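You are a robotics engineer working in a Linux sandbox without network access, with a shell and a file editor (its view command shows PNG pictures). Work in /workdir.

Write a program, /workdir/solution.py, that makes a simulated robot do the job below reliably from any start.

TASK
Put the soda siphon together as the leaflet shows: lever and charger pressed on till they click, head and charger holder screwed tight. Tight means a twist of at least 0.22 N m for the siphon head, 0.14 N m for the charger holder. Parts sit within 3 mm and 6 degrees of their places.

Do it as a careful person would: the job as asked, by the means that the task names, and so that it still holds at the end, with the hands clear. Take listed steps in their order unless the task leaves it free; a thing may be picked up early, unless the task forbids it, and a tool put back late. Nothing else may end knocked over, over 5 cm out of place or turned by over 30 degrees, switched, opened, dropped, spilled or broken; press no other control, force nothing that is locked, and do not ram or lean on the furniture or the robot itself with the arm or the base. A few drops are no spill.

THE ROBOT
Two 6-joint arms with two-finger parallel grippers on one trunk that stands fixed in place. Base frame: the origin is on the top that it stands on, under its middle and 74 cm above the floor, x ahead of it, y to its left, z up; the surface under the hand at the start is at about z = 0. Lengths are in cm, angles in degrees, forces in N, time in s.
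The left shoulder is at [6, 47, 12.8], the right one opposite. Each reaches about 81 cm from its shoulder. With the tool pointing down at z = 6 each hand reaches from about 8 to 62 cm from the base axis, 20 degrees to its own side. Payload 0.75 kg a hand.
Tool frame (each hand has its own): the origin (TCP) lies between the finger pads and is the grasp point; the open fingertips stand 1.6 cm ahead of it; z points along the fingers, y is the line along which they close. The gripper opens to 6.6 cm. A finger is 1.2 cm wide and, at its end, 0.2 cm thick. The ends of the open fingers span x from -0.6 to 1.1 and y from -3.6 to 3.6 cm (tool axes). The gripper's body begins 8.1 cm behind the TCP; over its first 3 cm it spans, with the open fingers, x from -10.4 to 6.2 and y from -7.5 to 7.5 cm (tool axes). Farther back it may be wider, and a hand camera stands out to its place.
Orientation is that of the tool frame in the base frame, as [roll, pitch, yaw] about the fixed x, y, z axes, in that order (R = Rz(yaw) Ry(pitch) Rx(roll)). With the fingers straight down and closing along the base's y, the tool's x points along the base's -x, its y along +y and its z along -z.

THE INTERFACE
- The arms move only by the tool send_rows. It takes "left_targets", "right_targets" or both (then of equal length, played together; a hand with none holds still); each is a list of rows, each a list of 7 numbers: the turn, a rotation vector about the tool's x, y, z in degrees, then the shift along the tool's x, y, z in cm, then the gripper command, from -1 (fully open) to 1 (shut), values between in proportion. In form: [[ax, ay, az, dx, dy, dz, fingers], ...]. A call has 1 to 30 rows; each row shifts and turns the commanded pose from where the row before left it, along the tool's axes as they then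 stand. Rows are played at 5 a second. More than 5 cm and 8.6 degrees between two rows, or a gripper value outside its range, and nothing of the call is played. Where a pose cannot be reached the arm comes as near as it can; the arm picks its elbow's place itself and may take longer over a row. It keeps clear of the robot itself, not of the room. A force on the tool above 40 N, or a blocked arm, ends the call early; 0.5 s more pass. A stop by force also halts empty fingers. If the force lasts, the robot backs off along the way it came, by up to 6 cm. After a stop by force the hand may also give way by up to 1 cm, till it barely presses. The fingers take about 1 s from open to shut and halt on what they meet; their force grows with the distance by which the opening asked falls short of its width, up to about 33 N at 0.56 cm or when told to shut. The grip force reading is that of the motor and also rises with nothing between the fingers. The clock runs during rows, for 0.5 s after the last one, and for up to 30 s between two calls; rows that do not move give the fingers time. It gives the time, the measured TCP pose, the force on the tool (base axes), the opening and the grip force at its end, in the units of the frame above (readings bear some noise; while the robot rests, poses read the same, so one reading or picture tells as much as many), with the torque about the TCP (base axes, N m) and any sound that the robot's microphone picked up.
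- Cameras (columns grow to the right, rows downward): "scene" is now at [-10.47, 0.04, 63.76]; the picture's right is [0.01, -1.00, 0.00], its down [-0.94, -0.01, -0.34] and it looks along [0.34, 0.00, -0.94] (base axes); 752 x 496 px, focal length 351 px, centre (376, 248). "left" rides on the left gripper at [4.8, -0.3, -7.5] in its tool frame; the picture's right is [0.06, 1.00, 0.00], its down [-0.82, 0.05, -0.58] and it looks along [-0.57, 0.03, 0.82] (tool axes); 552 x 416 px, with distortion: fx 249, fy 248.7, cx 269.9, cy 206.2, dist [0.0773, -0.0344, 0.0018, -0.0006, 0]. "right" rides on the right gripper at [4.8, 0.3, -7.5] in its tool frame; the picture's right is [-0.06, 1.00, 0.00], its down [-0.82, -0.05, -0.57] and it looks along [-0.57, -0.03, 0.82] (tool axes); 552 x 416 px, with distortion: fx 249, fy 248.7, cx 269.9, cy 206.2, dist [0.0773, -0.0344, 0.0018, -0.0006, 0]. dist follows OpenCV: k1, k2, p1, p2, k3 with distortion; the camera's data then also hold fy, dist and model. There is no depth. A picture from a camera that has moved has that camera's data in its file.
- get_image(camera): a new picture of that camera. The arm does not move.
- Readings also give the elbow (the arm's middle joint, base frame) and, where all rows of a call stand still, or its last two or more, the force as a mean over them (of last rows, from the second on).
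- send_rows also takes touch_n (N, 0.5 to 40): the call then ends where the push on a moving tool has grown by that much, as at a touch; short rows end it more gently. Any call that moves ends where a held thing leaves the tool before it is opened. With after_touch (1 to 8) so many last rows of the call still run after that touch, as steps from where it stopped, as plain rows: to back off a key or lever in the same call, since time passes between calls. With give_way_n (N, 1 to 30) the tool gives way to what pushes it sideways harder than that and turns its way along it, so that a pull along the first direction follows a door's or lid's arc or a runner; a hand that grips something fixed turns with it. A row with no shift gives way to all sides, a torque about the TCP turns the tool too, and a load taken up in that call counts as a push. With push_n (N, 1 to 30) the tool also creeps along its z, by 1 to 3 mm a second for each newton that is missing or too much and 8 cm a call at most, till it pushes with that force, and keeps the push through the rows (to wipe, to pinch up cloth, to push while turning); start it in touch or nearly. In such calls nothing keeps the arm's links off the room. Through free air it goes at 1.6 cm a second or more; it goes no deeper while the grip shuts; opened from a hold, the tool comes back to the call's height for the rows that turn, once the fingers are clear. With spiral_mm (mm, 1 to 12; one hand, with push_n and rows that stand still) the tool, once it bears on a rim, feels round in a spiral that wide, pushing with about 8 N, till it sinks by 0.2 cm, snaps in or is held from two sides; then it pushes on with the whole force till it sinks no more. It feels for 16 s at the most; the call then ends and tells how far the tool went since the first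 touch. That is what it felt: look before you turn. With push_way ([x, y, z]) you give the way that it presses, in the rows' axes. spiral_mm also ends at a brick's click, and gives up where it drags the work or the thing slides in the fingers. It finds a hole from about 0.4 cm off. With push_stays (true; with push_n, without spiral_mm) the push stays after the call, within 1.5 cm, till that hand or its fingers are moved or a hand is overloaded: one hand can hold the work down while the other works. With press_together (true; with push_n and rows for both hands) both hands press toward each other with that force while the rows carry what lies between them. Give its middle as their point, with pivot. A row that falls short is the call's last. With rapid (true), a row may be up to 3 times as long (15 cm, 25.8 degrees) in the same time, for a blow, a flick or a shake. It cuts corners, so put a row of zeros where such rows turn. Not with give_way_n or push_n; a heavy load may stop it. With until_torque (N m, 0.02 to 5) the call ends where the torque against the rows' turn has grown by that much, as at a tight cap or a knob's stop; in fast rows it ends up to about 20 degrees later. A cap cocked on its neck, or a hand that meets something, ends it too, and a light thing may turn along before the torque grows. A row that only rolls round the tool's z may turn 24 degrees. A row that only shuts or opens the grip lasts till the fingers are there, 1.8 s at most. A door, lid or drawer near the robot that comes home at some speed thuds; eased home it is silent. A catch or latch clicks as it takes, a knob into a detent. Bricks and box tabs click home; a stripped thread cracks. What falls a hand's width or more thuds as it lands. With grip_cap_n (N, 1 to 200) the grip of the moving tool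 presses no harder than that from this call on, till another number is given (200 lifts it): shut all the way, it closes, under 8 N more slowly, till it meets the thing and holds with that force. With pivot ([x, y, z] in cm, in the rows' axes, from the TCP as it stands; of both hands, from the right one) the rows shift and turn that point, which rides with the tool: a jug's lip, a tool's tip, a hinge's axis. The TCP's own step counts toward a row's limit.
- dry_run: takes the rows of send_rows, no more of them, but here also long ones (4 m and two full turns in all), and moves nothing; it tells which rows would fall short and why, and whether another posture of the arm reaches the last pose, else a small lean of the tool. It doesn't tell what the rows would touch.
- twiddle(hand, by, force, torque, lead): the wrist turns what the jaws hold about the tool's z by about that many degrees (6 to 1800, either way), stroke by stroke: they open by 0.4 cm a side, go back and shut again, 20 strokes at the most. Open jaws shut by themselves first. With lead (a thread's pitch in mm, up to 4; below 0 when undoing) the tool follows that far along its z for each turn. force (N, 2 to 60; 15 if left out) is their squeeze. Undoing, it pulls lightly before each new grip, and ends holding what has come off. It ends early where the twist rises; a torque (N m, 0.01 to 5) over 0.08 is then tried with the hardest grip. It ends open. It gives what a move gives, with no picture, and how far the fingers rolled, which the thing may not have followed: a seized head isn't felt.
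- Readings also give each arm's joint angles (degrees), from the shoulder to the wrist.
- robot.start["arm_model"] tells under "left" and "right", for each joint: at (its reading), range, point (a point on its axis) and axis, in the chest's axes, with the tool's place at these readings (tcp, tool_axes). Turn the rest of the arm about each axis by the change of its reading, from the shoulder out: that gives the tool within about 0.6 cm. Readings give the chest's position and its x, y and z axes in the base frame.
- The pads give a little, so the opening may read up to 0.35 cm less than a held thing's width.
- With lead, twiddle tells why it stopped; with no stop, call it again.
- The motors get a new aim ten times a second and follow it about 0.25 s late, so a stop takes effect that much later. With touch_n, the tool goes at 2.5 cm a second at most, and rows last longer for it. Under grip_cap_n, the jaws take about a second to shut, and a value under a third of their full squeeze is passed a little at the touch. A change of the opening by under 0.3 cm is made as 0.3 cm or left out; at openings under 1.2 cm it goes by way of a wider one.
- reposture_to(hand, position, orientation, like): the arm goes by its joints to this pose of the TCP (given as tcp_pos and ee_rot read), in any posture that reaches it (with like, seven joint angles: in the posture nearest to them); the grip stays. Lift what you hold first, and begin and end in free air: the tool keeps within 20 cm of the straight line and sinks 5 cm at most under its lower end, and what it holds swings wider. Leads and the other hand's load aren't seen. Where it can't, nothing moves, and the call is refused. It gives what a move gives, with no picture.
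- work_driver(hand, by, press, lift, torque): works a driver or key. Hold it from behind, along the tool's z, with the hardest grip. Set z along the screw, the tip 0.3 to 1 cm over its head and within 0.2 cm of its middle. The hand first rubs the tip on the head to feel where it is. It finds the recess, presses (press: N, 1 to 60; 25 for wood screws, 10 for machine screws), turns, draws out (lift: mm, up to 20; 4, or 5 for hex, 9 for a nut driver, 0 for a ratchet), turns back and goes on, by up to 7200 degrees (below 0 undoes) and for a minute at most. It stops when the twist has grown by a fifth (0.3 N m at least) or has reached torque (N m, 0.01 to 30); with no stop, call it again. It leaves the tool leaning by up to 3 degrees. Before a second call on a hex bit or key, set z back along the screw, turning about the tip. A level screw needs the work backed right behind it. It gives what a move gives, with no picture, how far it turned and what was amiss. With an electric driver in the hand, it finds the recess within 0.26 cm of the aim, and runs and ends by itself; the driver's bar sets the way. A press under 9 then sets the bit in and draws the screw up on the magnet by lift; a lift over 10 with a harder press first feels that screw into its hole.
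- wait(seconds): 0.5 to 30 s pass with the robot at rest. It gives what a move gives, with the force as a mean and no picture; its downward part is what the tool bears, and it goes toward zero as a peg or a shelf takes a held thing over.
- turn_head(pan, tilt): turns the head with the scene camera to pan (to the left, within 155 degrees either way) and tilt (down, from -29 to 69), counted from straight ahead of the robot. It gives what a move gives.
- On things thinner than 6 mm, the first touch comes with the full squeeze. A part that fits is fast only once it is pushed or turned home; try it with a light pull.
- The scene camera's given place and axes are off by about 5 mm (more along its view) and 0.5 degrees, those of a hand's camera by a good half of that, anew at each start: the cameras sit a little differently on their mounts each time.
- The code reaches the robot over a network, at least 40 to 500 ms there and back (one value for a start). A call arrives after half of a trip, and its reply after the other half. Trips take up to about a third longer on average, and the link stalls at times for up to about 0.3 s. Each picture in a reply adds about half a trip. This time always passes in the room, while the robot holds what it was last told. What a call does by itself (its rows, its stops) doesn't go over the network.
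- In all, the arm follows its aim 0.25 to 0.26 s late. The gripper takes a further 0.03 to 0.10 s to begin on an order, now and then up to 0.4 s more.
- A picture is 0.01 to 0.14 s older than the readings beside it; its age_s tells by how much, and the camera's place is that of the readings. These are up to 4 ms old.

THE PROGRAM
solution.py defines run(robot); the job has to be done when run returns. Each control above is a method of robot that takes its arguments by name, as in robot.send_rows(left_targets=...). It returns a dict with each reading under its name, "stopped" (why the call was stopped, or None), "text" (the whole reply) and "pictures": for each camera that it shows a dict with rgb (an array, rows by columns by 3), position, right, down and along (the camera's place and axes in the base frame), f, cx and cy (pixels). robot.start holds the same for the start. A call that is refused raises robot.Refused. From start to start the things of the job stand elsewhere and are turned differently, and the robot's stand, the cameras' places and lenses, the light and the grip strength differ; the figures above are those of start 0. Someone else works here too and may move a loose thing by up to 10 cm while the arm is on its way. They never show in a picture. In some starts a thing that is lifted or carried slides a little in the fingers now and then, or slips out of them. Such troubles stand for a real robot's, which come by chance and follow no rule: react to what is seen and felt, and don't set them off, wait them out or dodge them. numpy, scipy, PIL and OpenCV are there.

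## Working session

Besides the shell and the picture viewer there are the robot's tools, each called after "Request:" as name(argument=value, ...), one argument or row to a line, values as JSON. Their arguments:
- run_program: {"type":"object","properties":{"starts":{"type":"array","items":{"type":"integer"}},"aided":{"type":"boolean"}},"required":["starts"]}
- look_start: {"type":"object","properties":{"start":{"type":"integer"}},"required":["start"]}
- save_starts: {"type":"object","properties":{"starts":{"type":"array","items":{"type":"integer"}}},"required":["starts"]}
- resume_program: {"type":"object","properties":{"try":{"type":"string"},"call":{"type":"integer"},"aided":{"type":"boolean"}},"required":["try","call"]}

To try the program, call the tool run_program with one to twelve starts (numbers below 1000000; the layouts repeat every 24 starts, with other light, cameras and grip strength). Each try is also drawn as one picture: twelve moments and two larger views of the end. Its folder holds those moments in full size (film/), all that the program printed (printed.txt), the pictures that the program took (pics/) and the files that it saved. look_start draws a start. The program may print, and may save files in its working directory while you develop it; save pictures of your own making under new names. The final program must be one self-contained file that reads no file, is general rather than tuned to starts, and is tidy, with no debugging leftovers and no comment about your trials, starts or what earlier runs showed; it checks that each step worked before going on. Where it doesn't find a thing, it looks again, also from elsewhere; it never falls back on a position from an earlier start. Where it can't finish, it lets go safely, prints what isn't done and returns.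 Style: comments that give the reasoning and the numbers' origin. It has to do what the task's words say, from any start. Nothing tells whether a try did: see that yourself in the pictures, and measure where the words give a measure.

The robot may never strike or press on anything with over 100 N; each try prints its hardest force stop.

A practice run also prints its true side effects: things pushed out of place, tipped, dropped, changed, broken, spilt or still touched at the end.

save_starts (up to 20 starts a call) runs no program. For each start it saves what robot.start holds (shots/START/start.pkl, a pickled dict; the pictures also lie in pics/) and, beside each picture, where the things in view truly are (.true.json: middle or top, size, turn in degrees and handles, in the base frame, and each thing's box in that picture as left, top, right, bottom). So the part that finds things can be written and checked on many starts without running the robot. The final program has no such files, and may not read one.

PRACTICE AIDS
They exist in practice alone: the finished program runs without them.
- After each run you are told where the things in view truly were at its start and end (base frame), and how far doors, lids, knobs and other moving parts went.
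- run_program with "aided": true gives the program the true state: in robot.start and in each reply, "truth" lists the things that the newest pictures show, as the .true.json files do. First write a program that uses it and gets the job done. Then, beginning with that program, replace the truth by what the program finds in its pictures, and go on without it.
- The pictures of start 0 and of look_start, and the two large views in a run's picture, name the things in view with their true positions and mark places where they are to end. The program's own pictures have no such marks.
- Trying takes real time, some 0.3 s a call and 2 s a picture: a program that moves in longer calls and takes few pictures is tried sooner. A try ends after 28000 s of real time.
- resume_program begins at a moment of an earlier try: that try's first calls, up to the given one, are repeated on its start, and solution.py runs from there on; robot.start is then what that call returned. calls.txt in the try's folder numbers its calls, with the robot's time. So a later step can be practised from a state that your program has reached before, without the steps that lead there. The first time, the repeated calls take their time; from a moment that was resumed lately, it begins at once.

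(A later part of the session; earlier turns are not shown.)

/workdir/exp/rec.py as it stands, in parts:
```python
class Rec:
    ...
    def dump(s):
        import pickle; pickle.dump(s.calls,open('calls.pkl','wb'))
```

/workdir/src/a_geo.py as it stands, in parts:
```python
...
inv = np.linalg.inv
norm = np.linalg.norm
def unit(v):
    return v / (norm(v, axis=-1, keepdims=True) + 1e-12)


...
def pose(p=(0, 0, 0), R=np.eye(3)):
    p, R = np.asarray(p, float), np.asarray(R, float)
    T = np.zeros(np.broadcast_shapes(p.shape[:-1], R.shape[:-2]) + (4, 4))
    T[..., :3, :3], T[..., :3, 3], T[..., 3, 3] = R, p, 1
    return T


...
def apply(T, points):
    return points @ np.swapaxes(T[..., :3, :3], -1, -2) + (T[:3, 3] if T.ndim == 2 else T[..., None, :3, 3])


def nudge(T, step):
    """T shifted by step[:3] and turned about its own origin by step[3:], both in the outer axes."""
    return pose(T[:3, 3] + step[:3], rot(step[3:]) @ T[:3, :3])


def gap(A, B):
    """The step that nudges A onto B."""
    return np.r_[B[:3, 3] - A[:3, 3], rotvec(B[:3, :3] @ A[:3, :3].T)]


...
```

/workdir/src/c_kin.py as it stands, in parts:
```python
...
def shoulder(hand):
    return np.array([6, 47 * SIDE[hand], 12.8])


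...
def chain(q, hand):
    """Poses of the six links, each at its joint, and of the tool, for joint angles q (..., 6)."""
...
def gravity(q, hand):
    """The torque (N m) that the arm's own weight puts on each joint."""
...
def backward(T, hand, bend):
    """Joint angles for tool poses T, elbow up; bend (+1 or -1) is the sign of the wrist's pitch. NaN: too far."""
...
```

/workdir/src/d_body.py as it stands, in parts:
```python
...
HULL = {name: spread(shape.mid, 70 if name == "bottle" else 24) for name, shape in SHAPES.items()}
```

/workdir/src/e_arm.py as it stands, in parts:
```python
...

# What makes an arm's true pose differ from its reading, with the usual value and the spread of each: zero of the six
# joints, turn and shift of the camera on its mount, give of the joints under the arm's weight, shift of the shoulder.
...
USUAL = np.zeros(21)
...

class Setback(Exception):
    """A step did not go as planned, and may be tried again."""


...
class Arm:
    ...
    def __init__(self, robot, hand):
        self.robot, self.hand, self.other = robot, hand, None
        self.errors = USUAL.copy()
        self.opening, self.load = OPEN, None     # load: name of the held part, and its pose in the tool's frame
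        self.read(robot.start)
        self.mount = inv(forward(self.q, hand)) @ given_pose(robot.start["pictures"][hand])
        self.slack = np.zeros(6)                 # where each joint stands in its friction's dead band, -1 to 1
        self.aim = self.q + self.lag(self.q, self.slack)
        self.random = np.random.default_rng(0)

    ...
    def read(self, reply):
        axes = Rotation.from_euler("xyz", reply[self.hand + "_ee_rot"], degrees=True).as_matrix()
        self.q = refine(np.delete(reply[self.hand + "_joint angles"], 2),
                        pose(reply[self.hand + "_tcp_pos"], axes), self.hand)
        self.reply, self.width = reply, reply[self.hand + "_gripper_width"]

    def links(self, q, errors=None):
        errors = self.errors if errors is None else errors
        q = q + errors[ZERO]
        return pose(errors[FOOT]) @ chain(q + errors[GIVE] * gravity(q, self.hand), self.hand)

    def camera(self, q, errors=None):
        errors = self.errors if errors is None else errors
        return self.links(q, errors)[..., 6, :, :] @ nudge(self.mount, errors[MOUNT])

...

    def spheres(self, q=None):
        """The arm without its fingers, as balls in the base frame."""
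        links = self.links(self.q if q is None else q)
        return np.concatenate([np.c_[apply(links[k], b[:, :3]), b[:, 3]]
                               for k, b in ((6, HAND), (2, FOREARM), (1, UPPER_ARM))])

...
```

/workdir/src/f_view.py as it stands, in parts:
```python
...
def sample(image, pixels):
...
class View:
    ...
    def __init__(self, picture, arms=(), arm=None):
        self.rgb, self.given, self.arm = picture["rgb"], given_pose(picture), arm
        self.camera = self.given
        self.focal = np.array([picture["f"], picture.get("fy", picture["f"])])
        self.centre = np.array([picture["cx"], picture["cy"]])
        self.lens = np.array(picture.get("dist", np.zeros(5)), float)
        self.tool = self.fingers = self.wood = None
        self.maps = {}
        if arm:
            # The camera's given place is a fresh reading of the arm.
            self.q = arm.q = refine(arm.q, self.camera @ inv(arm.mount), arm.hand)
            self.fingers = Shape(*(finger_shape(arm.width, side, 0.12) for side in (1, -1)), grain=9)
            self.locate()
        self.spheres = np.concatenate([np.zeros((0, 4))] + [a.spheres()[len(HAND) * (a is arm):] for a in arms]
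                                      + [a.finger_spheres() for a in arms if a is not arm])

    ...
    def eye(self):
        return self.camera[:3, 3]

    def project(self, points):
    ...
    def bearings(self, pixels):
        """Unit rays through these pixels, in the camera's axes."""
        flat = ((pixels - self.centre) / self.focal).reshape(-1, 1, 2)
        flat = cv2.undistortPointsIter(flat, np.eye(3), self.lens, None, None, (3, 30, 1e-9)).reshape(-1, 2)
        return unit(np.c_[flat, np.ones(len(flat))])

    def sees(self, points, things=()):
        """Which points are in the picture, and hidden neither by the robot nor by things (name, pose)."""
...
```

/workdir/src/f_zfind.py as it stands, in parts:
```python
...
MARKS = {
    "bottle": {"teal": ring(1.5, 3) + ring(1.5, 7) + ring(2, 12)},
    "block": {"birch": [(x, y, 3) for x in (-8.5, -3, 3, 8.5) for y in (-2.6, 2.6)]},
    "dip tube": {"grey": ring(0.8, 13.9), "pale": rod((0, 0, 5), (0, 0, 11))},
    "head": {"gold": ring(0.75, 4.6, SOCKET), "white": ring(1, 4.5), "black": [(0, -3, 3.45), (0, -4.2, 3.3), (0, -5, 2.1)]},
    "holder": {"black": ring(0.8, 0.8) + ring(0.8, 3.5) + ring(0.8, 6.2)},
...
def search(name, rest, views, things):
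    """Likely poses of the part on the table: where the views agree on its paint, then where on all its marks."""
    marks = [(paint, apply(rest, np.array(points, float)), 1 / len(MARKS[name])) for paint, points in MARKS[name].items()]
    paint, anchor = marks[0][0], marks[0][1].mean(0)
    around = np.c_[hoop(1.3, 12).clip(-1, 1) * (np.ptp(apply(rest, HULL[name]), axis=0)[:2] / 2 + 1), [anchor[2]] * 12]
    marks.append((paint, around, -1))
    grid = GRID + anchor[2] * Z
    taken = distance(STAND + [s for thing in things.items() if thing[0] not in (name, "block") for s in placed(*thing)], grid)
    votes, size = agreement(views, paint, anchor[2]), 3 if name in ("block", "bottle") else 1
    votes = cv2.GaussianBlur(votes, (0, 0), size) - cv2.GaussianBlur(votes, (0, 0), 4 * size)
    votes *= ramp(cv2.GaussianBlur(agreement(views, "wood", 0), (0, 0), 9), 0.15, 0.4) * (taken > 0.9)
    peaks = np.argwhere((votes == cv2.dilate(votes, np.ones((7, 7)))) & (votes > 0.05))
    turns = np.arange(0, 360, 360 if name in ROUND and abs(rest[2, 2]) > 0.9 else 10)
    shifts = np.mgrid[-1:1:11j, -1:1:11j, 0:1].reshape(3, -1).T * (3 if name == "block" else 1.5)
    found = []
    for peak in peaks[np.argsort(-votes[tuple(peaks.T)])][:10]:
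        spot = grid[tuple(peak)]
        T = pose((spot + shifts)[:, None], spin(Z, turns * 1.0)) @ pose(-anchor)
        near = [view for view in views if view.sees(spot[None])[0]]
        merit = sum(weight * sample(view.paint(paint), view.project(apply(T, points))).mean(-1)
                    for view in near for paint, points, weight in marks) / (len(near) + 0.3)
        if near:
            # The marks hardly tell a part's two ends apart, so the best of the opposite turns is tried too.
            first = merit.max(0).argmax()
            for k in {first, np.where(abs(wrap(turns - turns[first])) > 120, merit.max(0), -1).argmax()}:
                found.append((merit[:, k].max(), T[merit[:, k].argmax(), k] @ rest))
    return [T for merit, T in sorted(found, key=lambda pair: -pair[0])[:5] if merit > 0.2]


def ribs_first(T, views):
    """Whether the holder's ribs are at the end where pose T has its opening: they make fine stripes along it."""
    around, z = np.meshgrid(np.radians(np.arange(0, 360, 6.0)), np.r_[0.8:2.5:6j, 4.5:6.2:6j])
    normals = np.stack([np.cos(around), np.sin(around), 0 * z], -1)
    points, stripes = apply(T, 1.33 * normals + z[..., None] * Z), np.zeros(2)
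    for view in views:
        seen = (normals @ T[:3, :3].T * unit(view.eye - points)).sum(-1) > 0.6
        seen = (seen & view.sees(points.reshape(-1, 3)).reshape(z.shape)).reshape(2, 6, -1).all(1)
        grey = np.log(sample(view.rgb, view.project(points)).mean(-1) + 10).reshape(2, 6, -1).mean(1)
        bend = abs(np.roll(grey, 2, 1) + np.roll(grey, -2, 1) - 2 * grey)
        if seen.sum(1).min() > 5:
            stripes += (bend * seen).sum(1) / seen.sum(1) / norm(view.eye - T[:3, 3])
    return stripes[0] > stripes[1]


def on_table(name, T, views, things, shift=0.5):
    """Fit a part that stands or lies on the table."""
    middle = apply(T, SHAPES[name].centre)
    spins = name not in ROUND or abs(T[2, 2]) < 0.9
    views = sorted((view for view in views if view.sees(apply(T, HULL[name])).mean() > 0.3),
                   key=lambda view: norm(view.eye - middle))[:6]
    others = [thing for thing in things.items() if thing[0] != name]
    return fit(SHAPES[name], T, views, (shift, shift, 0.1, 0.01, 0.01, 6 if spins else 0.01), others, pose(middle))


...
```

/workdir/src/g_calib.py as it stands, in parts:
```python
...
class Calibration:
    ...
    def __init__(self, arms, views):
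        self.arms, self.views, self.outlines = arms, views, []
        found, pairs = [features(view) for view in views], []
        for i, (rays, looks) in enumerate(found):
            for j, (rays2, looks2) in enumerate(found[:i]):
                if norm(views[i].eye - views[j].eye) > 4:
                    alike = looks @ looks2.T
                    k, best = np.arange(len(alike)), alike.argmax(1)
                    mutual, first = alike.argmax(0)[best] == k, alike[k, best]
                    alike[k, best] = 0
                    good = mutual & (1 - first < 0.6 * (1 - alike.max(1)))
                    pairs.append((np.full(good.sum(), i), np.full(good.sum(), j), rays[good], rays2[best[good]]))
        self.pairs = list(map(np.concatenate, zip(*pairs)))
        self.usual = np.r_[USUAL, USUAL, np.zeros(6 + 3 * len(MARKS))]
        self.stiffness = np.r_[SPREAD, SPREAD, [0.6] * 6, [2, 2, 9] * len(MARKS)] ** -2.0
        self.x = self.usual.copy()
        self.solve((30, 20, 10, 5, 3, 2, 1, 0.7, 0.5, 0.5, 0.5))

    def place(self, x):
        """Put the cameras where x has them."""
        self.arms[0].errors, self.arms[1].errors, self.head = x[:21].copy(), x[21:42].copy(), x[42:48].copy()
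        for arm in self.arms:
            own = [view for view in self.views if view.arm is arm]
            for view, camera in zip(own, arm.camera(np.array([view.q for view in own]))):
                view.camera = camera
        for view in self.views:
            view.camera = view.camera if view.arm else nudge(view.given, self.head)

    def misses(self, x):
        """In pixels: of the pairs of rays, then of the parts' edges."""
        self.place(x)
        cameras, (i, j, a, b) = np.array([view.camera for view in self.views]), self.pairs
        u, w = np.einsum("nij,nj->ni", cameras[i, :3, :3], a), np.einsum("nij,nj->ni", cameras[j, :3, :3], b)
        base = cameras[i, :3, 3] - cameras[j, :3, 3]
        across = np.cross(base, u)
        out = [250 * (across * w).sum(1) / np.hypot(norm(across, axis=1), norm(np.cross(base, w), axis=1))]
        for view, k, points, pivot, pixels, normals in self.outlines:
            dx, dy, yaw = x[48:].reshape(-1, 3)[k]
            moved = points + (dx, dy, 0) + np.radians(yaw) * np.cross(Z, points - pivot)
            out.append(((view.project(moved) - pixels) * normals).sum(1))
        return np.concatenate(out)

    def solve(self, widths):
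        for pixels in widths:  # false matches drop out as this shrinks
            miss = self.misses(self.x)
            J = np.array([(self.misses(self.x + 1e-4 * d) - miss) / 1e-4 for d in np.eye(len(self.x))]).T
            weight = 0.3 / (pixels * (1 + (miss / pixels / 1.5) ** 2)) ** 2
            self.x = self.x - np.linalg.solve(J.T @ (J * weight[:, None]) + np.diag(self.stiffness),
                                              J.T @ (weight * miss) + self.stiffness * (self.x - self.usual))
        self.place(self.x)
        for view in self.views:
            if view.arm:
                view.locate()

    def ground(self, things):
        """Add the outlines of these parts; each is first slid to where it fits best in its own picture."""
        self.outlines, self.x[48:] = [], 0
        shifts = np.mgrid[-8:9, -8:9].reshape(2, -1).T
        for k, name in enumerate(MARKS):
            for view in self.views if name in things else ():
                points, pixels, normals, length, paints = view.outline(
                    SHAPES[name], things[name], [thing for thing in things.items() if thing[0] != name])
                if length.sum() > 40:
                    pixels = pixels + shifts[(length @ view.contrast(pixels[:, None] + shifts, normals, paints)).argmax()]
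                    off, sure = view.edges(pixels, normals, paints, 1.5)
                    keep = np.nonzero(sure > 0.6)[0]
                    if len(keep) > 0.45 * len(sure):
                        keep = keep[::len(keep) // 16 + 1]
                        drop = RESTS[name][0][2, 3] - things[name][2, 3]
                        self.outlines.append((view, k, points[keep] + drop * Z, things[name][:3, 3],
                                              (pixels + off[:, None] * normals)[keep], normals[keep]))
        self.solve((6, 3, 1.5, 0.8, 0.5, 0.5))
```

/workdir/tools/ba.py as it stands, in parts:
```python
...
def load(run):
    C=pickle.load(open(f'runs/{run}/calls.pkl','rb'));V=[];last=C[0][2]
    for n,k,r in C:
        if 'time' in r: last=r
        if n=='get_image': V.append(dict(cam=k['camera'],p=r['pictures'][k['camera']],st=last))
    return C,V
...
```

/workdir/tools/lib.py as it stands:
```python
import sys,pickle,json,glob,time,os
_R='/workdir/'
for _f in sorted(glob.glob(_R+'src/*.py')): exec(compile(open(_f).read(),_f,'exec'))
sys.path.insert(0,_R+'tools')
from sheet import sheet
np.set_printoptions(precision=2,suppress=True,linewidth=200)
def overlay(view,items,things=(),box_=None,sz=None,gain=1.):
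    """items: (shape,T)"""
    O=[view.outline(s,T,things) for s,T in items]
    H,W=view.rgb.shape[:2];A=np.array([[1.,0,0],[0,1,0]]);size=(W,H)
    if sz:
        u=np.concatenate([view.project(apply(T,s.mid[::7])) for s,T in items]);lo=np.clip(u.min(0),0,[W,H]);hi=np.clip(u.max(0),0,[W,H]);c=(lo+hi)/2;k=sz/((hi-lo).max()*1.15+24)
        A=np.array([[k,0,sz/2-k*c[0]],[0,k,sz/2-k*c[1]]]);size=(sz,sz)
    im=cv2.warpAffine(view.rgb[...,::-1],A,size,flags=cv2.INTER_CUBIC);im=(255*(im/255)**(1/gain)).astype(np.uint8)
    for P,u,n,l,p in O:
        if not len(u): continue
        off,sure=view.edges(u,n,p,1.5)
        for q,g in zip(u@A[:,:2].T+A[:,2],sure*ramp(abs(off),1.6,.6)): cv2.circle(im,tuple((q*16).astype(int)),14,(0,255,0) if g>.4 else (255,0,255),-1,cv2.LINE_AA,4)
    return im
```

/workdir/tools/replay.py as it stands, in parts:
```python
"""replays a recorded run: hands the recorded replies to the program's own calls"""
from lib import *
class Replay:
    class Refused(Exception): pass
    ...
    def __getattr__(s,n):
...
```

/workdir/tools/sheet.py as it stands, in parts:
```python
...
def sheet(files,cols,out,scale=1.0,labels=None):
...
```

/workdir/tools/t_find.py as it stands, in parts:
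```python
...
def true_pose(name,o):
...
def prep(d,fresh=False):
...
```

```bash
cd /workdir; cat > tools/lin.py <<'E'
"""linearised calibration problem of each survey, for trying error models"""
import sys;sys.path.insert(0,'/workdir/tools')
from t_find import *
def one(d):
    c,V,tr=prep(d,True);K=c.K;x=K.x.copy();r=K.misses(x);keep=abs(r)<6
    J=np.array([(K.misses(x+1e-4*e)-r)/1e-4 for e in np.eye(len(x))]).T[keep]
    K.place(x);cams=[v.camera.copy() for v in K.views];K.place=lambda x:None;Jc=[]
    for v,C in zip(K.views,cams):
        for e in np.eye(6):
            v.camera=nudge(C,1e-4*e);Jc.append(((K.misses(x)-r)/1e-4)[keep])
        v.camera=C
    Jl=[];i,j,a,b=K.pairs
    for cam in('left','right'):
        own=np.array([v.cam==cam for v in K.views]);v0=K.views[own.argmax()];cam0=v0.camera;v0.camera=np.eye(4);pa,pb=v0.project(10*a[own[i]]),v0.project(10*b[own[j]]);v0.camera=cam0
        for attr,dv in(('focal',np.array([.25,.25])),('centre',np.array([.1,0])),('centre',np.array([0,.1])),('lens',np.array([1e-3,0,0,0,0]))):
            def now():
                a2,b2=a.copy(),b.copy();a2[own[i]]=v0.bearings(pa);b2[own[j]]=v0.bearings(pb);K.pairs=[i,j,a2,b2];return K.misses(x)
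            base=now()
            for v in K.views:
                if v.cam==cam:setattr(v,attr,getattr(v,attr)+dv)
            Jl.append(((now()-base)*10)[keep])
            for v in K.views:
                if v.cam==cam:setattr(v,attr,getattr(v,attr)-dv)
        K.pairs=[i,j,a,b]
    calls=pickle.load(open(d+'/calls.pkl','rb'));info=[]
    for v,C in zip(K.views,cams):
        if not v.arm: continue
        prev=[np.delete(cc[2][v.cam+'_joint angles'],2) for cc in calls[:v.call] if 'left_tcp_pos' in cc[2]]
        Jq=np.array([gap(C,v.arm.camera(v.q+1e-3*e))/1e-3 for e in np.eye(6)]).T
        last=[p for p in prev if abs(p-v.q).max()>3][-1]
        info.append(dict(cam=v.cam,q=v.q,dq=v.q-last,tau=gravity(v.q,v.cam),Jq=Jq,C=C,links=v.arm.links(v.q)))
    pickle.dump(dict(r=r[keep],J=J,Jc=np.array(Jc).T,Jl=np.array(Jl).T,x=x,st=K.stiffness,info=info,edge=(np.arange(len(r))>=len(i))[keep]),open(d+'/lin.pkl','wb'))
if __name__=='__main__':
    from multiprocessing import Pool
    Pool(2).map(one,sys.argv[1:])
E
cat > tools/lin2.py <<'E'
import sys;sys.path.insert(0,'/workdir/tools')
from lib import *
D=[pickle.load(open(f,'rb')) for f in sorted(glob.glob('runs/012_*/lin.pkl'))]
def cols(d,f):
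    out=[]
    for cam in('left','right'):
        G=[f(v)*(v['cam']==cam) for v in d['info']];G=np.concatenate(G+[G[0]*0]);out.append(d['Jc']@G)
    return np.concatenate(out,1)
def solve(d,E,sig):
    J=np.c_[d['J'],E];st=np.r_[d['st'],np.ones(E.shape[1])/np.array(sig)**2];x0=np.r_[d['x'],np.zeros(E.shape[1])];dx=x0*0
    for p in(2,1,.7,.5,.5,.5,.5):
        r=d['r']+J@dx;w=.3/(p*(1+(r/p/1.5)**2))**2;H=J.T@(J*w[:,None])+np.diag(st);dx-=np.linalg.solve(H,J.T@(w*r)+st*(x0+dx))
    r=d['r']+J@dx
    return (.3*2.25*(1-1/(1+(r/.75)**2))).sum()+(st*(x0+dx)**2).sum(),(x0+dx)[len(d['x']):],x0+dx
def frame(v,k,kind):
    L=v['links'][k];R=L[:3,:3];p=v['C'][:3,3]-L[:3,3]
    return np.r_[R,R*0] if kind=='t' else np.r_[np.radians(np.cross(R.T,p).T),R]
M={'scale':(lambda v:v['Jq']*v['q']/100,.5),'dir':(lambda v:v['Jq']*np.tanh(v['dq']),.3),'gsign':(lambda v:v['Jq']*np.tanh(v['tau']/.03),.3),
'sincos':(lambda v:np.c_[v['Jq']*np.sin(np.radians(v['q'])),v['Jq']*np.cos(np.radians(v['q']))],.5),
'sincos2':(lambda v:np.c_[v['Jq']*np.sin(np.radians(2*v['q'])),v['Jq']*np.cos(np.radians(2*v['q']))],.3),
'tau':(lambda v:v['Jq']*v['tau'],1),'foot tilt':(lambda v:frame(dict(v,links=[pose(v['links'][0][:3,3])]),0,'r'),.5),
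'lengths':(lambda v:np.concatenate([frame(v,k,'t') for k in range(5)],1),.2),'axes':(lambda v:np.concatenate([frame(v,k,'r') for k in range(5)],1),.3)}
if __name__=='__main__':
    base=np.array([solve(d,np.zeros((len(d['r']),0)),1)[0] for d in D]);print('base',base.round())
    for n,(f,s) in M.items():
        R=[solve(d,cols(d,f),s) for d in D];P=np.array([r[1] for r in R]).reshape(2*len(D),-1);print(n.ljust(9),(base-[r[0] for r in R]).round(),'\n     mean',P.mean(0),'\n     sd',P.std(0))
    R=[solve(d,d['Jl'],1) for d in D];P=np.array([r[1] for r in R]).reshape(2*len(D),-1);print('lens',(base-[r[0] for r in R]).round(),P.mean(0),P.std(0))
    R=[solve(d,d['Jc'],.2) for d in D];print('free',(base-[r[0] for r in R]).round())
E
export OMP_NUM_THREADS=1 OPENBLAS_NUM_THREADS=1; python3 tools/lin.py runs/012_start*; python3 tools/lin2.py
```

```text
base [723. 645. 979. 617. 778. 699. 691. 872. 847. 760. 775. 844.]
scale     [ 8.  8. 43. 13. 21. 12.  8.  9.  5.  9.  7. 20.] 
     mean [ 0.04  0.05  0.17  0.03  0.   -0.01] 
     sd [0.15 0.12 0.19 0.26 0.2  0.04]
dir       [ 20.   8. 124.  13.  40.  21.  13.  19.  19.  13.   9.  24.] 
     mean [ 0.    0.   -0.    0.02  0.    0.  ] 
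     sd [0.02 0.04 0.04 0.04 0.02 0.04]
gsign     [20. 10. 78. 11. 20. 18.  6.  7. 14.  7. 13. 31.] 
     mean [ 0.    0.03 -0.01 -0.    0.   -0.03] 
     sd [0.   0.1  0.03 0.05 0.07 0.1 ]
sincos    [20. 20. 84. 21. 41. 27. 20. 32. 17. 15. 17. 38.] 
     mean [ 0.11  0.06  0.05  0.05 -0.07 -0.01 -0.02 -0.03 -0.13 -0.08 -0.07  0.  ] 
     sd [0.22 0.11 0.22 0.21 0.27 0.06 0.09 0.23 0.13 0.22 0.14 0.05]
sincos2   [24. 20. 93. 18. 43. 26. 19. 32. 19. 15. 19. 42.] 
     mean [-0.02  0.02 -0.08  0.04 -0.04  0.   -0.04 -0.05 -0.03 -0.03  0.02  0.  ] 
     sd [0.04 0.13 0.06 0.09 0.1  0.04 0.07 0.1  0.12 0.08 0.15 0.05]
tau       [2. 2. 3. 1. 3. 1. 1. 2. 3. 1. 1. 1.] 
     mean [ 0.   -0.01 -0.07 -0.14 -0.04 -0.07] 
     sd [0.   0.02 0.11 0.21 0.18 0.39]
foot tilt [ 74.   2. 222.  13. 125.  51.   8.  11.  44. 107.  12.  93.] 
     mean [ 0.04  0.18 -0.01] 
     sd [0.18 0.31 0.04]
lengths   [ 36.  10. 154.   8.  70.  27.   7.   9.  25.  46.  11.  43.] 
     mean [ 0.02 -0.01  0.01  0.01 -0.01  0.04  0.05 -0.01  0.   -0.   -0.    0.   -0.   -0.   -0.03] 
     sd [0.08 0.07 0.04 0.04 0.07 0.06 0.05 0.07 0.04 0.09 0.05 0.04 0.05 0.05 0.08]
axes      [ 38.  14. 172.   9.  68.  38.  15.  34.  16.  34.   5.  44.] 
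     mean [ 0.04 -0.01 -0.    0.   -0.01  0.05  0.   -0.01  0.   -0.01 -0.    0.    0.04 -0.    0.  ] 
     sd [0.23 0.03 0.02 0.06 0.03 0.18 0.13 0.05 0.01 0.08 0.03 0.01 0.09 0.03 0.01]
lens [27.  4. 76.  3. 34.  9. 10. 10. 12. 11.  4. 44.] [-0.1  -0.33 -0.22 -0.03] [0.39 0.37 0.47 0.19]
free [ 98.  47. 321.  59. 166.  83.  54.  98.  77. 122.  45. 127.]
```

```bash
cd /workdir; cat > /tmp/t.py <<'E'
import sys;sys.path.insert(0,'/workdir/tools')
from lin2 import *
F=sorted(glob.glob('runs/012_*/lin.pkl'));ft=M['foot tilt'][0];base=[]
for f,d in zip(F,D):
    c,p,x=solve(d,cols(d,ft),1);base.append(c);print(f[9:16],p[[0,1,3,4]],x[18:21],x[39:42],x[[0,21]],x[[1,22]],x[[2,23]])
base=np.array(base)
for n,(f,s) in M.items():
    R=[solve(d,np.c_[cols(d,ft),cols(d,f)],[1]*6+[s]*cols(d,f).shape[1]) for d in D];P=np.array([r[1][6:] for r in R]).reshape(2*len(D),-1);print(n.ljust(9),(base-[r[0] for r in R]).round())
R=[solve(d,np.c_[cols(d,ft),d['Jl']],1) for d in D];P=np.array([r[1][6:] for r in R]).reshape(2*len(D),-1);print('lens',(base-[r[0] for r in R]).round(),P.mean(0),P.std(0))
R=[solve(d,np.c_[cols(d,ft),d['Jc']],[1]*6+[.2]*150) for d in D];print('free',(base-[r[0] for r in R]).round())
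X_=np.array([solve(d,cols(d,ft),1)[2][:42] for d in D]).reshape(-1,2,21);print(X_.mean(0),X_.std(0),sep='\n')
E
export OMP_NUM_THREADS=2; python3 /tmp/t.py
```

```text
start0/ [ 0.35 -0.22  0.31  0.27] [-0.07  0.05  0.  ] [-0.03 -0.09 -0.12] [-0.11 -0.22] [-0.01 -0.17] [ 0.11 -0.48]
start1/ [ 0.08 -0.01 -0.   -0.04] [-0.09  0.06  0.04] [ 0.04 -0.05 -0.07] [ 0.05 -0.02] [0.34 0.29] [ 0.1  -0.03]
start15 [-0.24  0.46  0.17 -0.59] [0.1  0.15 0.11] [ 0.04 -0.14 -0.  ] [-0.82  0.19] [0.07 0.37] [-0.31  0.23]
start18 [0.02 0.28 0.16 0.32] [0.11 0.14 0.11] [-0.06 -0.15  0.02] [-0.36 -0.62] [-0.55 -0.34] [ 0.07 -0.06]
start2/ [0.21 0.09 0.12 0.68] [-0.03  0.29 -0.05] [-0.02 -0.22 -0.12] [-0.16 -0.58] [-0.11 -0.28] [-0.04 -0.39]
start3/ [ 0.32 -0.07  0.1  -0.37] [-0.13 -0.01  0.05] [ 0.01 -0.04  0.11] [ 1.05 -0.83] [0.13 0.37] [0.04 0.32]
start4/ [0.06 0.14 0.28 0.15] [0.07 0.34 0.07] [ 0.03 -0.31 -0.21] [-0.35 -0.51] [ 0.07 -0.22] [ 0.1  -0.09]
start5/ [-0.01  0.22  0.14  0.33] [-0.16  0.22 -0.12] [ 0.17 -0.26  0.06] [ 0.45 -1.64] [-0.25 -0.21] [-0.2  -0.21]
start6/ [-0.29  0.64 -0.13  0.45] [-0.07  0.07 -0.09] [ 0.03 -0.13 -0.06] [-0.87  0.31] [-0.45 -0.15] [-0.45  0.33]
start7/ [-0.07 -0.03  0.07  0.8 ] [-0.05 -0.04  0.  ] [ 0.07 -0.06 -0.01] [ 0.43 -0.24] [ 0.15 -0.58] [-0.57 -0.2 ]
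start8/ [ 0.04  0.28 -0.25  0.27] [-0.12 -0.28 -0.01] [ 0.02  0.31 -0.04] [0.4  0.65] [-0.27 -0.33] [-0.7   0.14]
start9/ [-0.19  0.05 -0.23  0.53] [-0.04  0.16 -0.07] [-0.14 -0.01  0.11] [-0.57  0.39] [ 0.05 -0.18] [-0.15  0.09]
scale     [ 5.  8. 11. 14. 15.  8.  9. 10.  7.  4.  6. 11.]
dir       [ 6.  8. 36. 14. 15.  8. 13. 20. 14.  6.  8. 10.]
gsign     [ 3. 10. 38. 14.  4.  1.  6.  8. 12.  4. 11.  7.]
sincos    [12. 20. 42. 26. 28. 13. 22. 34. 18. 10. 14. 19.]
sincos2   [13. 20. 39. 26. 22. 12. 20. 35. 16. 10. 14. 17.]
tau       [0. 2. 0. 0. 1. 0. 1. 2. 2. 1. 1. 1.]
foot tilt [0. 0. 0. 0. 0. 0. 0. 0. 0. 0. 0. 0.]
lengths   [ 6.  9. 21. 13.  7.  5.  8. 11. 12. 10. 10.  5.]
axes      [13. 12. 53. 10. 12. 13. 14. 34.  8.  8.  3.  5.]
lens [ 2.  4.  8.  4.  8.  5.  9. 10.  8.  5.  5. 10.] [-0.05 -0.36 -0.23 -0.02] [0.14 0.15 0.2  0.11]
free [ 31.  46. 116.  52.  52.  36.  50.  93.  46.  31.  36.  40.]
[[-0.07 -0.07 -0.17  0.43 -0.39 -0.22  0.07 -0.03 -0.08 -0.12 -0.03  0.    0.   -0.01 -0.02 -0.17 -0.17 -0.   -0.04  0.1   0.  ]
 [-0.26 -0.12 -0.03  0.87  0.3   0.13  0.05  0.05 -0.12 -0.02 -0.08 -0.    0.   -0.01 -0.06 -0.12 -0.03  0.    0.01 -0.09 -0.03]]
[[0.55 0.25 0.27 1.92 1.9  2.35 0.2  0.17 0.26 0.18 0.19 0.02 0.   0.01 0.09 0.12 0.16 0.   0.09 0.16 0.07]
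 [0.6  0.29 0.25 2.3  0.81 2.56 0.19 0.22 0.21 0.19 0.2  0.03 0.   0.01 0.06 0.08 0.1  0.   0.07 0.15 0.09]]
```

```bash
cd /workdir; python3 - <<'E'
s=open('src/e_arm.py').read()
a=s.index("# What makes an arm's");b=s.index("class Setback")
s=s[:a]+'''# What makes an arm's true pose differ from its reading, and the spread of each: zero of the six joints, shift and
# turn of the camera on its mount, give of the joints under the arm's weight, shift and tilt of the shoulder.
ZERO, MOUNT, GIVE, FOOT = (slice(k, k + 6) for k in range(0, 24, 6))
SPREAD = np.r_[1, 0.5, 0.5, 3, 2, 3, [0.3] * 6, 0.01, 0.05, 0.1, 0.4, 0.4, 0.01, [0.2] * 3, 0.4, 0.4, 0.01]


'''+s[b:]
s=s.replace("self.errors = USUAL.copy()","self.errors = np.zeros(24)")
a=s.index("    def links(");b=s.index("    def spheres(")
s=s[:a]+'''    def foot(self):
        place = pose(shoulder(self.hand))
        return nudge(place, self.errors[FOOT]) @ inv(place)

    def links(self, q):
        q = q + self.errors[ZERO]
        return self.foot() @ chain(q + self.errors[GIVE] * gravity(q, self.hand), self.hand)

    def camera(self, q):
        return self.links(q)[..., 6, :, :] @ nudge(self.mount, self.errors[MOUNT])

    @property
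    def tool(self):
        return self.links(self.q)[6]

    def joints(self, T, bend=None):
        q = backward(inv(self.foot()) @ T, self.hand, np.sign(self.q[4]) if bend is None else bend)
        return q - self.errors[GIVE] * gravity(q, self.hand) - self.errors[ZERO]

'''+s[b:]
open('src/e_arm.py','w').write(s)
s=open('src/g_calib.py').read()
s=s.replace('''        self.usual = np.r_[USUAL, USUAL, np.zeros(6 + 3 * len(MARKS))]
''','').replace("self.x = self.usual.copy()","self.x = 0 * self.stiffness").replace("self.stiffness * (self.x - self.usual))","self.stiffness * self.x)")
s=s.replace("x[:21].copy(), x[21:42].copy(), x[42:48].copy()","x[:24], x[24:48], x[48:54]").replace("x[48:].reshape","x[54:].reshape").replace("self.x[48:] = [], 0","self.x[54:] = [], 0")
open('src/g_calib.py','w').write(s)
s=open('src/f_view.py').read()
s=s.replace('''np.array([picture["cx"], picture["cy"]])''','''np.array([picture["cx"], picture["cy"]]) - 0.5   # counted from the first pixel's middle''')
open('src/f_view.py','w').write(s)
E
export OMP_NUM_THREADS=1 OPENBLAS_NUM_THREADS=1; python3 tools/t_find.py runs/012_start*
cat > /tmp/t.py <<'E'
import sys;sys.path.insert(0,'/workdir/tools')
from t_find import *
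exec(open('src/f_zfind.py').read().split('def ribs_first')[1].split('def on_table')[0].replace('(T, views)','def rf(T, views)',1).replace('return stripes[0] > stripes[1]','return stripes[1]/stripes[0]'))
for d in sorted(glob.glob('runs/012*')):
    c,V,tr=prep(d);T,sh=on_table('holder',true_pose('holder',tr['holder']),V[1:],{})
    vs=sorted(V[1:],key=lambda v:norm(v.eye-T[:3,3]))
    print(d[-7:],round(rf(T,V[1:]),2),np.array([x for x in [rf(T,[v]) for v in vs] if x==x]))
E
python3 /tmp/t.py 2>/dev/null
```

```text
_start0 |bott 0.79 z-0.01 |bloc 0.94 z-0.00 |dip  0.78 z+0.01 |head 0.88 z-0.12 |hold 0.86 z-0.06 |char 0.69 z+0.01 |leve 0.80 z-0.11 |neck 0.87 z+0.03 |gask 0.94 z-0.01 30s
_start1 |bott 0.75 z+0.04 |bloc 0.96 z+0.01 |dip  0.61 z-0.00 |head 0.80 z-0.08 |hold 0.87 z+0.00 |char 0.94 z+0.00 |leve 0.71 z-0.08 |neck 0.80 z+0.06 |gask 0.91 z-0.02 31s
start15 |bott 0.57 z+0.03 |bloc 0.85 z+0.00 |dip  0.55 z-0.06 |head 0.77 z-0.05 |hold 0.84 z-0.06 |char 0.75 z+0.11 |leve 0.80 z-0.07 |neck 0.80 z+0.09 |gask 0.92 z-0.04 30s
start18 |bott 0.77 z+0.00 |bloc 0.88 z-0.03 |dip  0.76 z-0.02 |head 0.90 z-0.04 |hold 0.29 BAD [ 1.8 -0.8 -0. ] 180 |char 0.87 z+0.01 |leve 0.75 z-0.11 |neck 0.87 z+0.01 |gask 0.85 z-0.03 33s
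_start2 |bott 0.77 z+0.03 |bloc 0.96 z-0.01 |dip  0.70 z+0.05 |head 0.85 z-0.01 |hold 0.93 z-0.07 |char 0.85 z-0.01 |leve 0.77 z-0.03 |neck 0.76 z+0.03 |gask 0.89 z-0.01 34s
_start3 |bott 0.70 z+0.03 |bloc 0.98 z+0.02 |dip  0.73 z-0.00 |head 0.79 z-0.01 |hold 0.93 z-0.03 |char 0.86 z+0.01 |leve 0.79 z-0.08 |neck 0.81 z+0.05 |gask 0.92 z+0.02 30s
_start4 |bott 0.79 z+0.02 |bloc 0.95 z+0.02 |dip  0.72 z+0.02 |head 0.84 z-0.05 |hold 0.86 z-0.07 |char 0.88 z+0.08 |leve 0.72 z-0.07 |neck 0.89 z+0.02 |gask 0.88 z-0.04 35s
_start5 |bott 0.71 z+0.08 |bloc 0.93 z-0.03 |dip  0.65 z-0.01 |head 0.81 z-0.08 |hold 0.91 z-0.05 |char 0.83 z-0.08 |leve 0.83 z-0.06 |neck 0.75 z+0.04 |gask 0.78 z+0.04 32s
_start6 |bott 0.71 z+0.03 |bloc 0.93 z+0.01 |dip  0.77 z-0.03 |head 0.77 z-0.07 |hold 0.84 z-0.07 |char 0.56 z-0.03 |leve 0.78 z-0.07 |neck 0.80 z+0.04 |gask 0.94 z-0.00 35s
_start7 |bott 0.81 z+0.02 |bloc 0.93 z+0.02 |dip  0.81 z+0.01 |head 0.85 z-0.06 |hold 0.92 z-0.13 |char 0.62 z+0.04 |leve 0.79 z-0.04 |neck 0.80 z+0.03 |gask 0.94 z+0.00 31s
_start8 |bott 0.75 z+0.04 |bloc 0.93 z+0.02 |dip  0.75 z+0.01 |head 0.90 z-0.04 |hold 0.93 z-0.07 |char 0.72 z+0.01 |leve 0.83 z-0.14 |neck 0.81 z+0.02 |gask 0.93 z+0.06 32s
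_start9 |bott 0.70 z-0.01 |bloc 0.93 z+0.02 |dip  0.71 z+0.07 |head 0.74 z-0.07 |hold 0.90 z-0.09 |char 0.92 z-0.02 |leve 0.65 z-0.03 |neck 0.83 z+0.05 |gask 0.92 z+0.01 31s
_start0 2.22 [1.99 5.02 1.28 5.55 1.16 5.   1.29 2.33 2.88 0.74 1.03 3.36 6.31 3.   1.52]
_start1 2.31 [2.52 1.84 2.38 2.26 2.76 3.26 1.53]
start15 1.41 [1.02 2.16 1.36 1.11]
start18 2.56 [5.77 3.28 0.89 1.03]
_start2 2.58 [2.02 4.   4.28 1.72 2.11 2.65 1.72 2.34]
_start3 2.4 [2.68 2.39 2.75 2.09 2.56 1.61 1.99 2.61 1.99 3.35 2.38 2.17 3.2 ]
_start4 1.64 [1.49 1.79 1.71 3.26 1.28]
_start5 2.24 [3.06 3.36 2.05 1.8  1.63 2.91 1.28 1.55 2.46]
_start6 1.02 [1.1  1.03 1.15 0.9  0.91 1.23 0.97 0.41 1.44 0.95 0.9  1.68]
_start7 2.29 [2.24 3.7  1.83 3.41 1.94 1.04 1.83]
_start8 2.02 [2.26 1.28 2.7  2.04 2.43]
_start9 1.88 [0.91 3.16 1.   0.59 2.69 2.16 2.48 1.35 1.97 2.59 3.41 2.54]
```

```bash
cd /workdir; sed -i 's/shifts = np.mgrid\[-1:1:11j, -1:1:11j, 0:1\].reshape(3, -1).T \* (3 if name == "block" else 1.5)/shifts = np.mgrid[-1:1:13j, -1:1:13j, 0:1].reshape(3, -1).T * np.clip(np.ptp(marks[0][1][:, :2]) \/ 2, 1.2, 4)/' src/f_zfind.py
cat > /tmp/t.py <<'E'
import sys;sys.path.insert(0,'/workdir/tools')
from t_find import *
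ims=[]
for d in ('runs/012_start6','runs/012_start15','runs/012_start3'):
    c,V,tr=prep(d);T,sh=on_table('holder',true_pose('holder',tr['holder']),V[1:],{})
    vs=sorted([v for v in V[1:] if v.sees(apply(T,HULL['holder'])).mean()>.8],key=lambda v:norm(v.eye-T[:3,3]))
    for v in (vs*2)[:6]:
        a,z=np.meshgrid(np.radians(np.arange(60,300,1.0)),np.arange(0,7,.025));P=apply(T,np.stack([1.33*np.cos(a),1.33*np.sin(a),z],-1))
        im=sample(v.rgb,v.project(P))[...,::-1];ims.append((255*(im/255)**.5).astype(np.uint8))
sheet(ims,6,'view/s.png')
E
python3 /tmp/t.py
```

```text
(no output)
```

View /workdir/view/s.png

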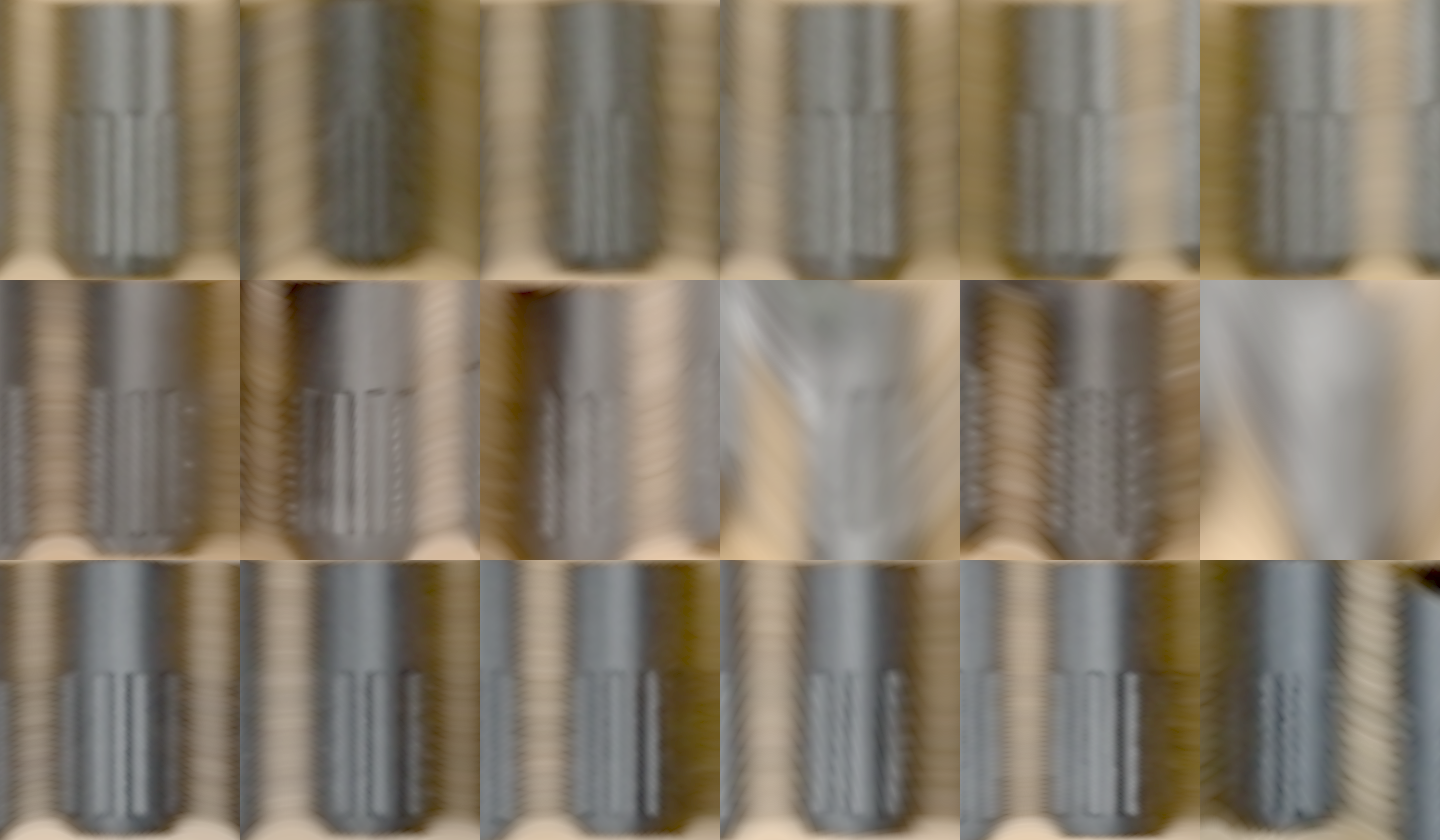

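```bash
cd /workdir; python3 - <<'E'
s=open('src/f_zfind.py').read()
a=s.index("def ribs_first");b=s.index("def on_table")
s=s[:a]+'''def ribs_first(T, views):
    """Whether the holder's ribs are at the end where pose T has its opening. They run on past its middle, so the
    stripes there are those of the ribbed end."""
    around, z = np.meshgrid(np.radians(np.arange(0, 360, 7.5)), np.r_[1.7:2.4:6j, 3.2:3.8:6j, 4.6:5.3:6j])
    normals = np.stack([np.cos(around), np.sin(around), 0 * z], -1)
    points, unlike = apply(T, 1.33 * normals + z[..., None] * Z), np.zeros(2)
    for view in views:
        facing = (normals @ T[:3, :3].T * unit(view.eye - points)).sum(-1) > 0.6
        seen = (facing & view.sees(points.reshape(-1, 3)).reshape(z.shape)).all(0)
        grey = np.log(sample(view.rgb, view.project(points)).mean(-1) + 10).reshape(3, 6, -1).mean(1)
        stripes = np.roll(grey, 1, 1) - np.roll(grey, -1, 1)
        unlike += (abs(stripes[::2] - stripes[1]) * seen).sum(1) / norm(view.eye - T[:3, 3]) ** 2
    return unlike[0] < unlike[1]


'''+s[b:]
open('src/f_zfind.py','w').write(s)
E
cat > /tmp/t.py <<'E'
import sys;sys.path.insert(0,'/workdir/tools')
from t_find import *
exec(open('src/f_zfind.py').read().split('def ribs_first')[1].split('def on_table')[0].replace('(T, views)','def rf(T, views)',1).replace('return unlike[0] < unlike[1]','return unlike[0]/unlike[1]'))
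for d in sorted(glob.glob('runs/012*')):
    c,V,tr=prep(d);T,sh=on_table('holder',true_pose('holder',tr['holder']),V[1:],{})
    vs=sorted(V[1:],key=lambda v:norm(v.eye-T[:3,3]))
    print(d[-7:],round(rf(T,V[1:]),2),np.array([x for x in [rf(T,[v]) for v in vs] if x==x]))
E
python3 /tmp/t.py 2>/dev/null;  python3 tools/t_find.py runs/012_start18
```

```text
_start0 4.04 [3.19 5.27 4.56 5.47 3.29 2.76 5.88 3.7  4.93 5.04 4.9  3.03 4.59 3.56 3.16]
_start1 4.64 [8.34 9.56 8.48 1.26 2.61 1.09 2.65 2.67 4.18]
start15 3.2 [4.17 2.05 4.37 4.98]
start18 3.84 [3.25 6.64 2.87 3.18]
_start2 3.81 [6.32 4.14 4.68 1.22 1.61 4.   3.22 3.29 1.84]
_start3 6.44 [15.1  10.08  7.69  3.17 10.81  5.67 10.43  6.83 11.17  2.74  5.86 12.69  2.74  6.11]
_start4 5.08 [ 6.79  4.7  11.68  4.15  2.94  3.07]
_start5 3.26 [6.18 3.69 3.82 2.17 3.33 5.26 1.8  1.3  1.75]
_start6 4.07 [5.52 4.46 3.55 5.25 4.38 5.48 5.99 4.13 1.49 1.08 1.38 3.73]
_start7 3.88 [4.58 5.02 7.03 7.39 2.62 3.78 2.96 3.17 4.33 2.58 3.32]
_start8 4.66 [5.68 3.94 4.67 4.61 3.17 5.97 7.36]
_start9 5.04 [6.69 4.89 7.34 6.23 5.62 4.95 7.75 2.08 5.78 3.19 2.87 3.51]
start18 |bott 0.77 z-0.00 |bloc 0.87 z-0.05 |dip  0.76 z-0.02 |head 0.90 z-0.05 |hold 0.86 z-0.02 |char 0.88 z+0.01 |leve 0.75 z-0.11 |neck 0.87 z+0.01 |gask 0.85 z-0.04 18s
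```

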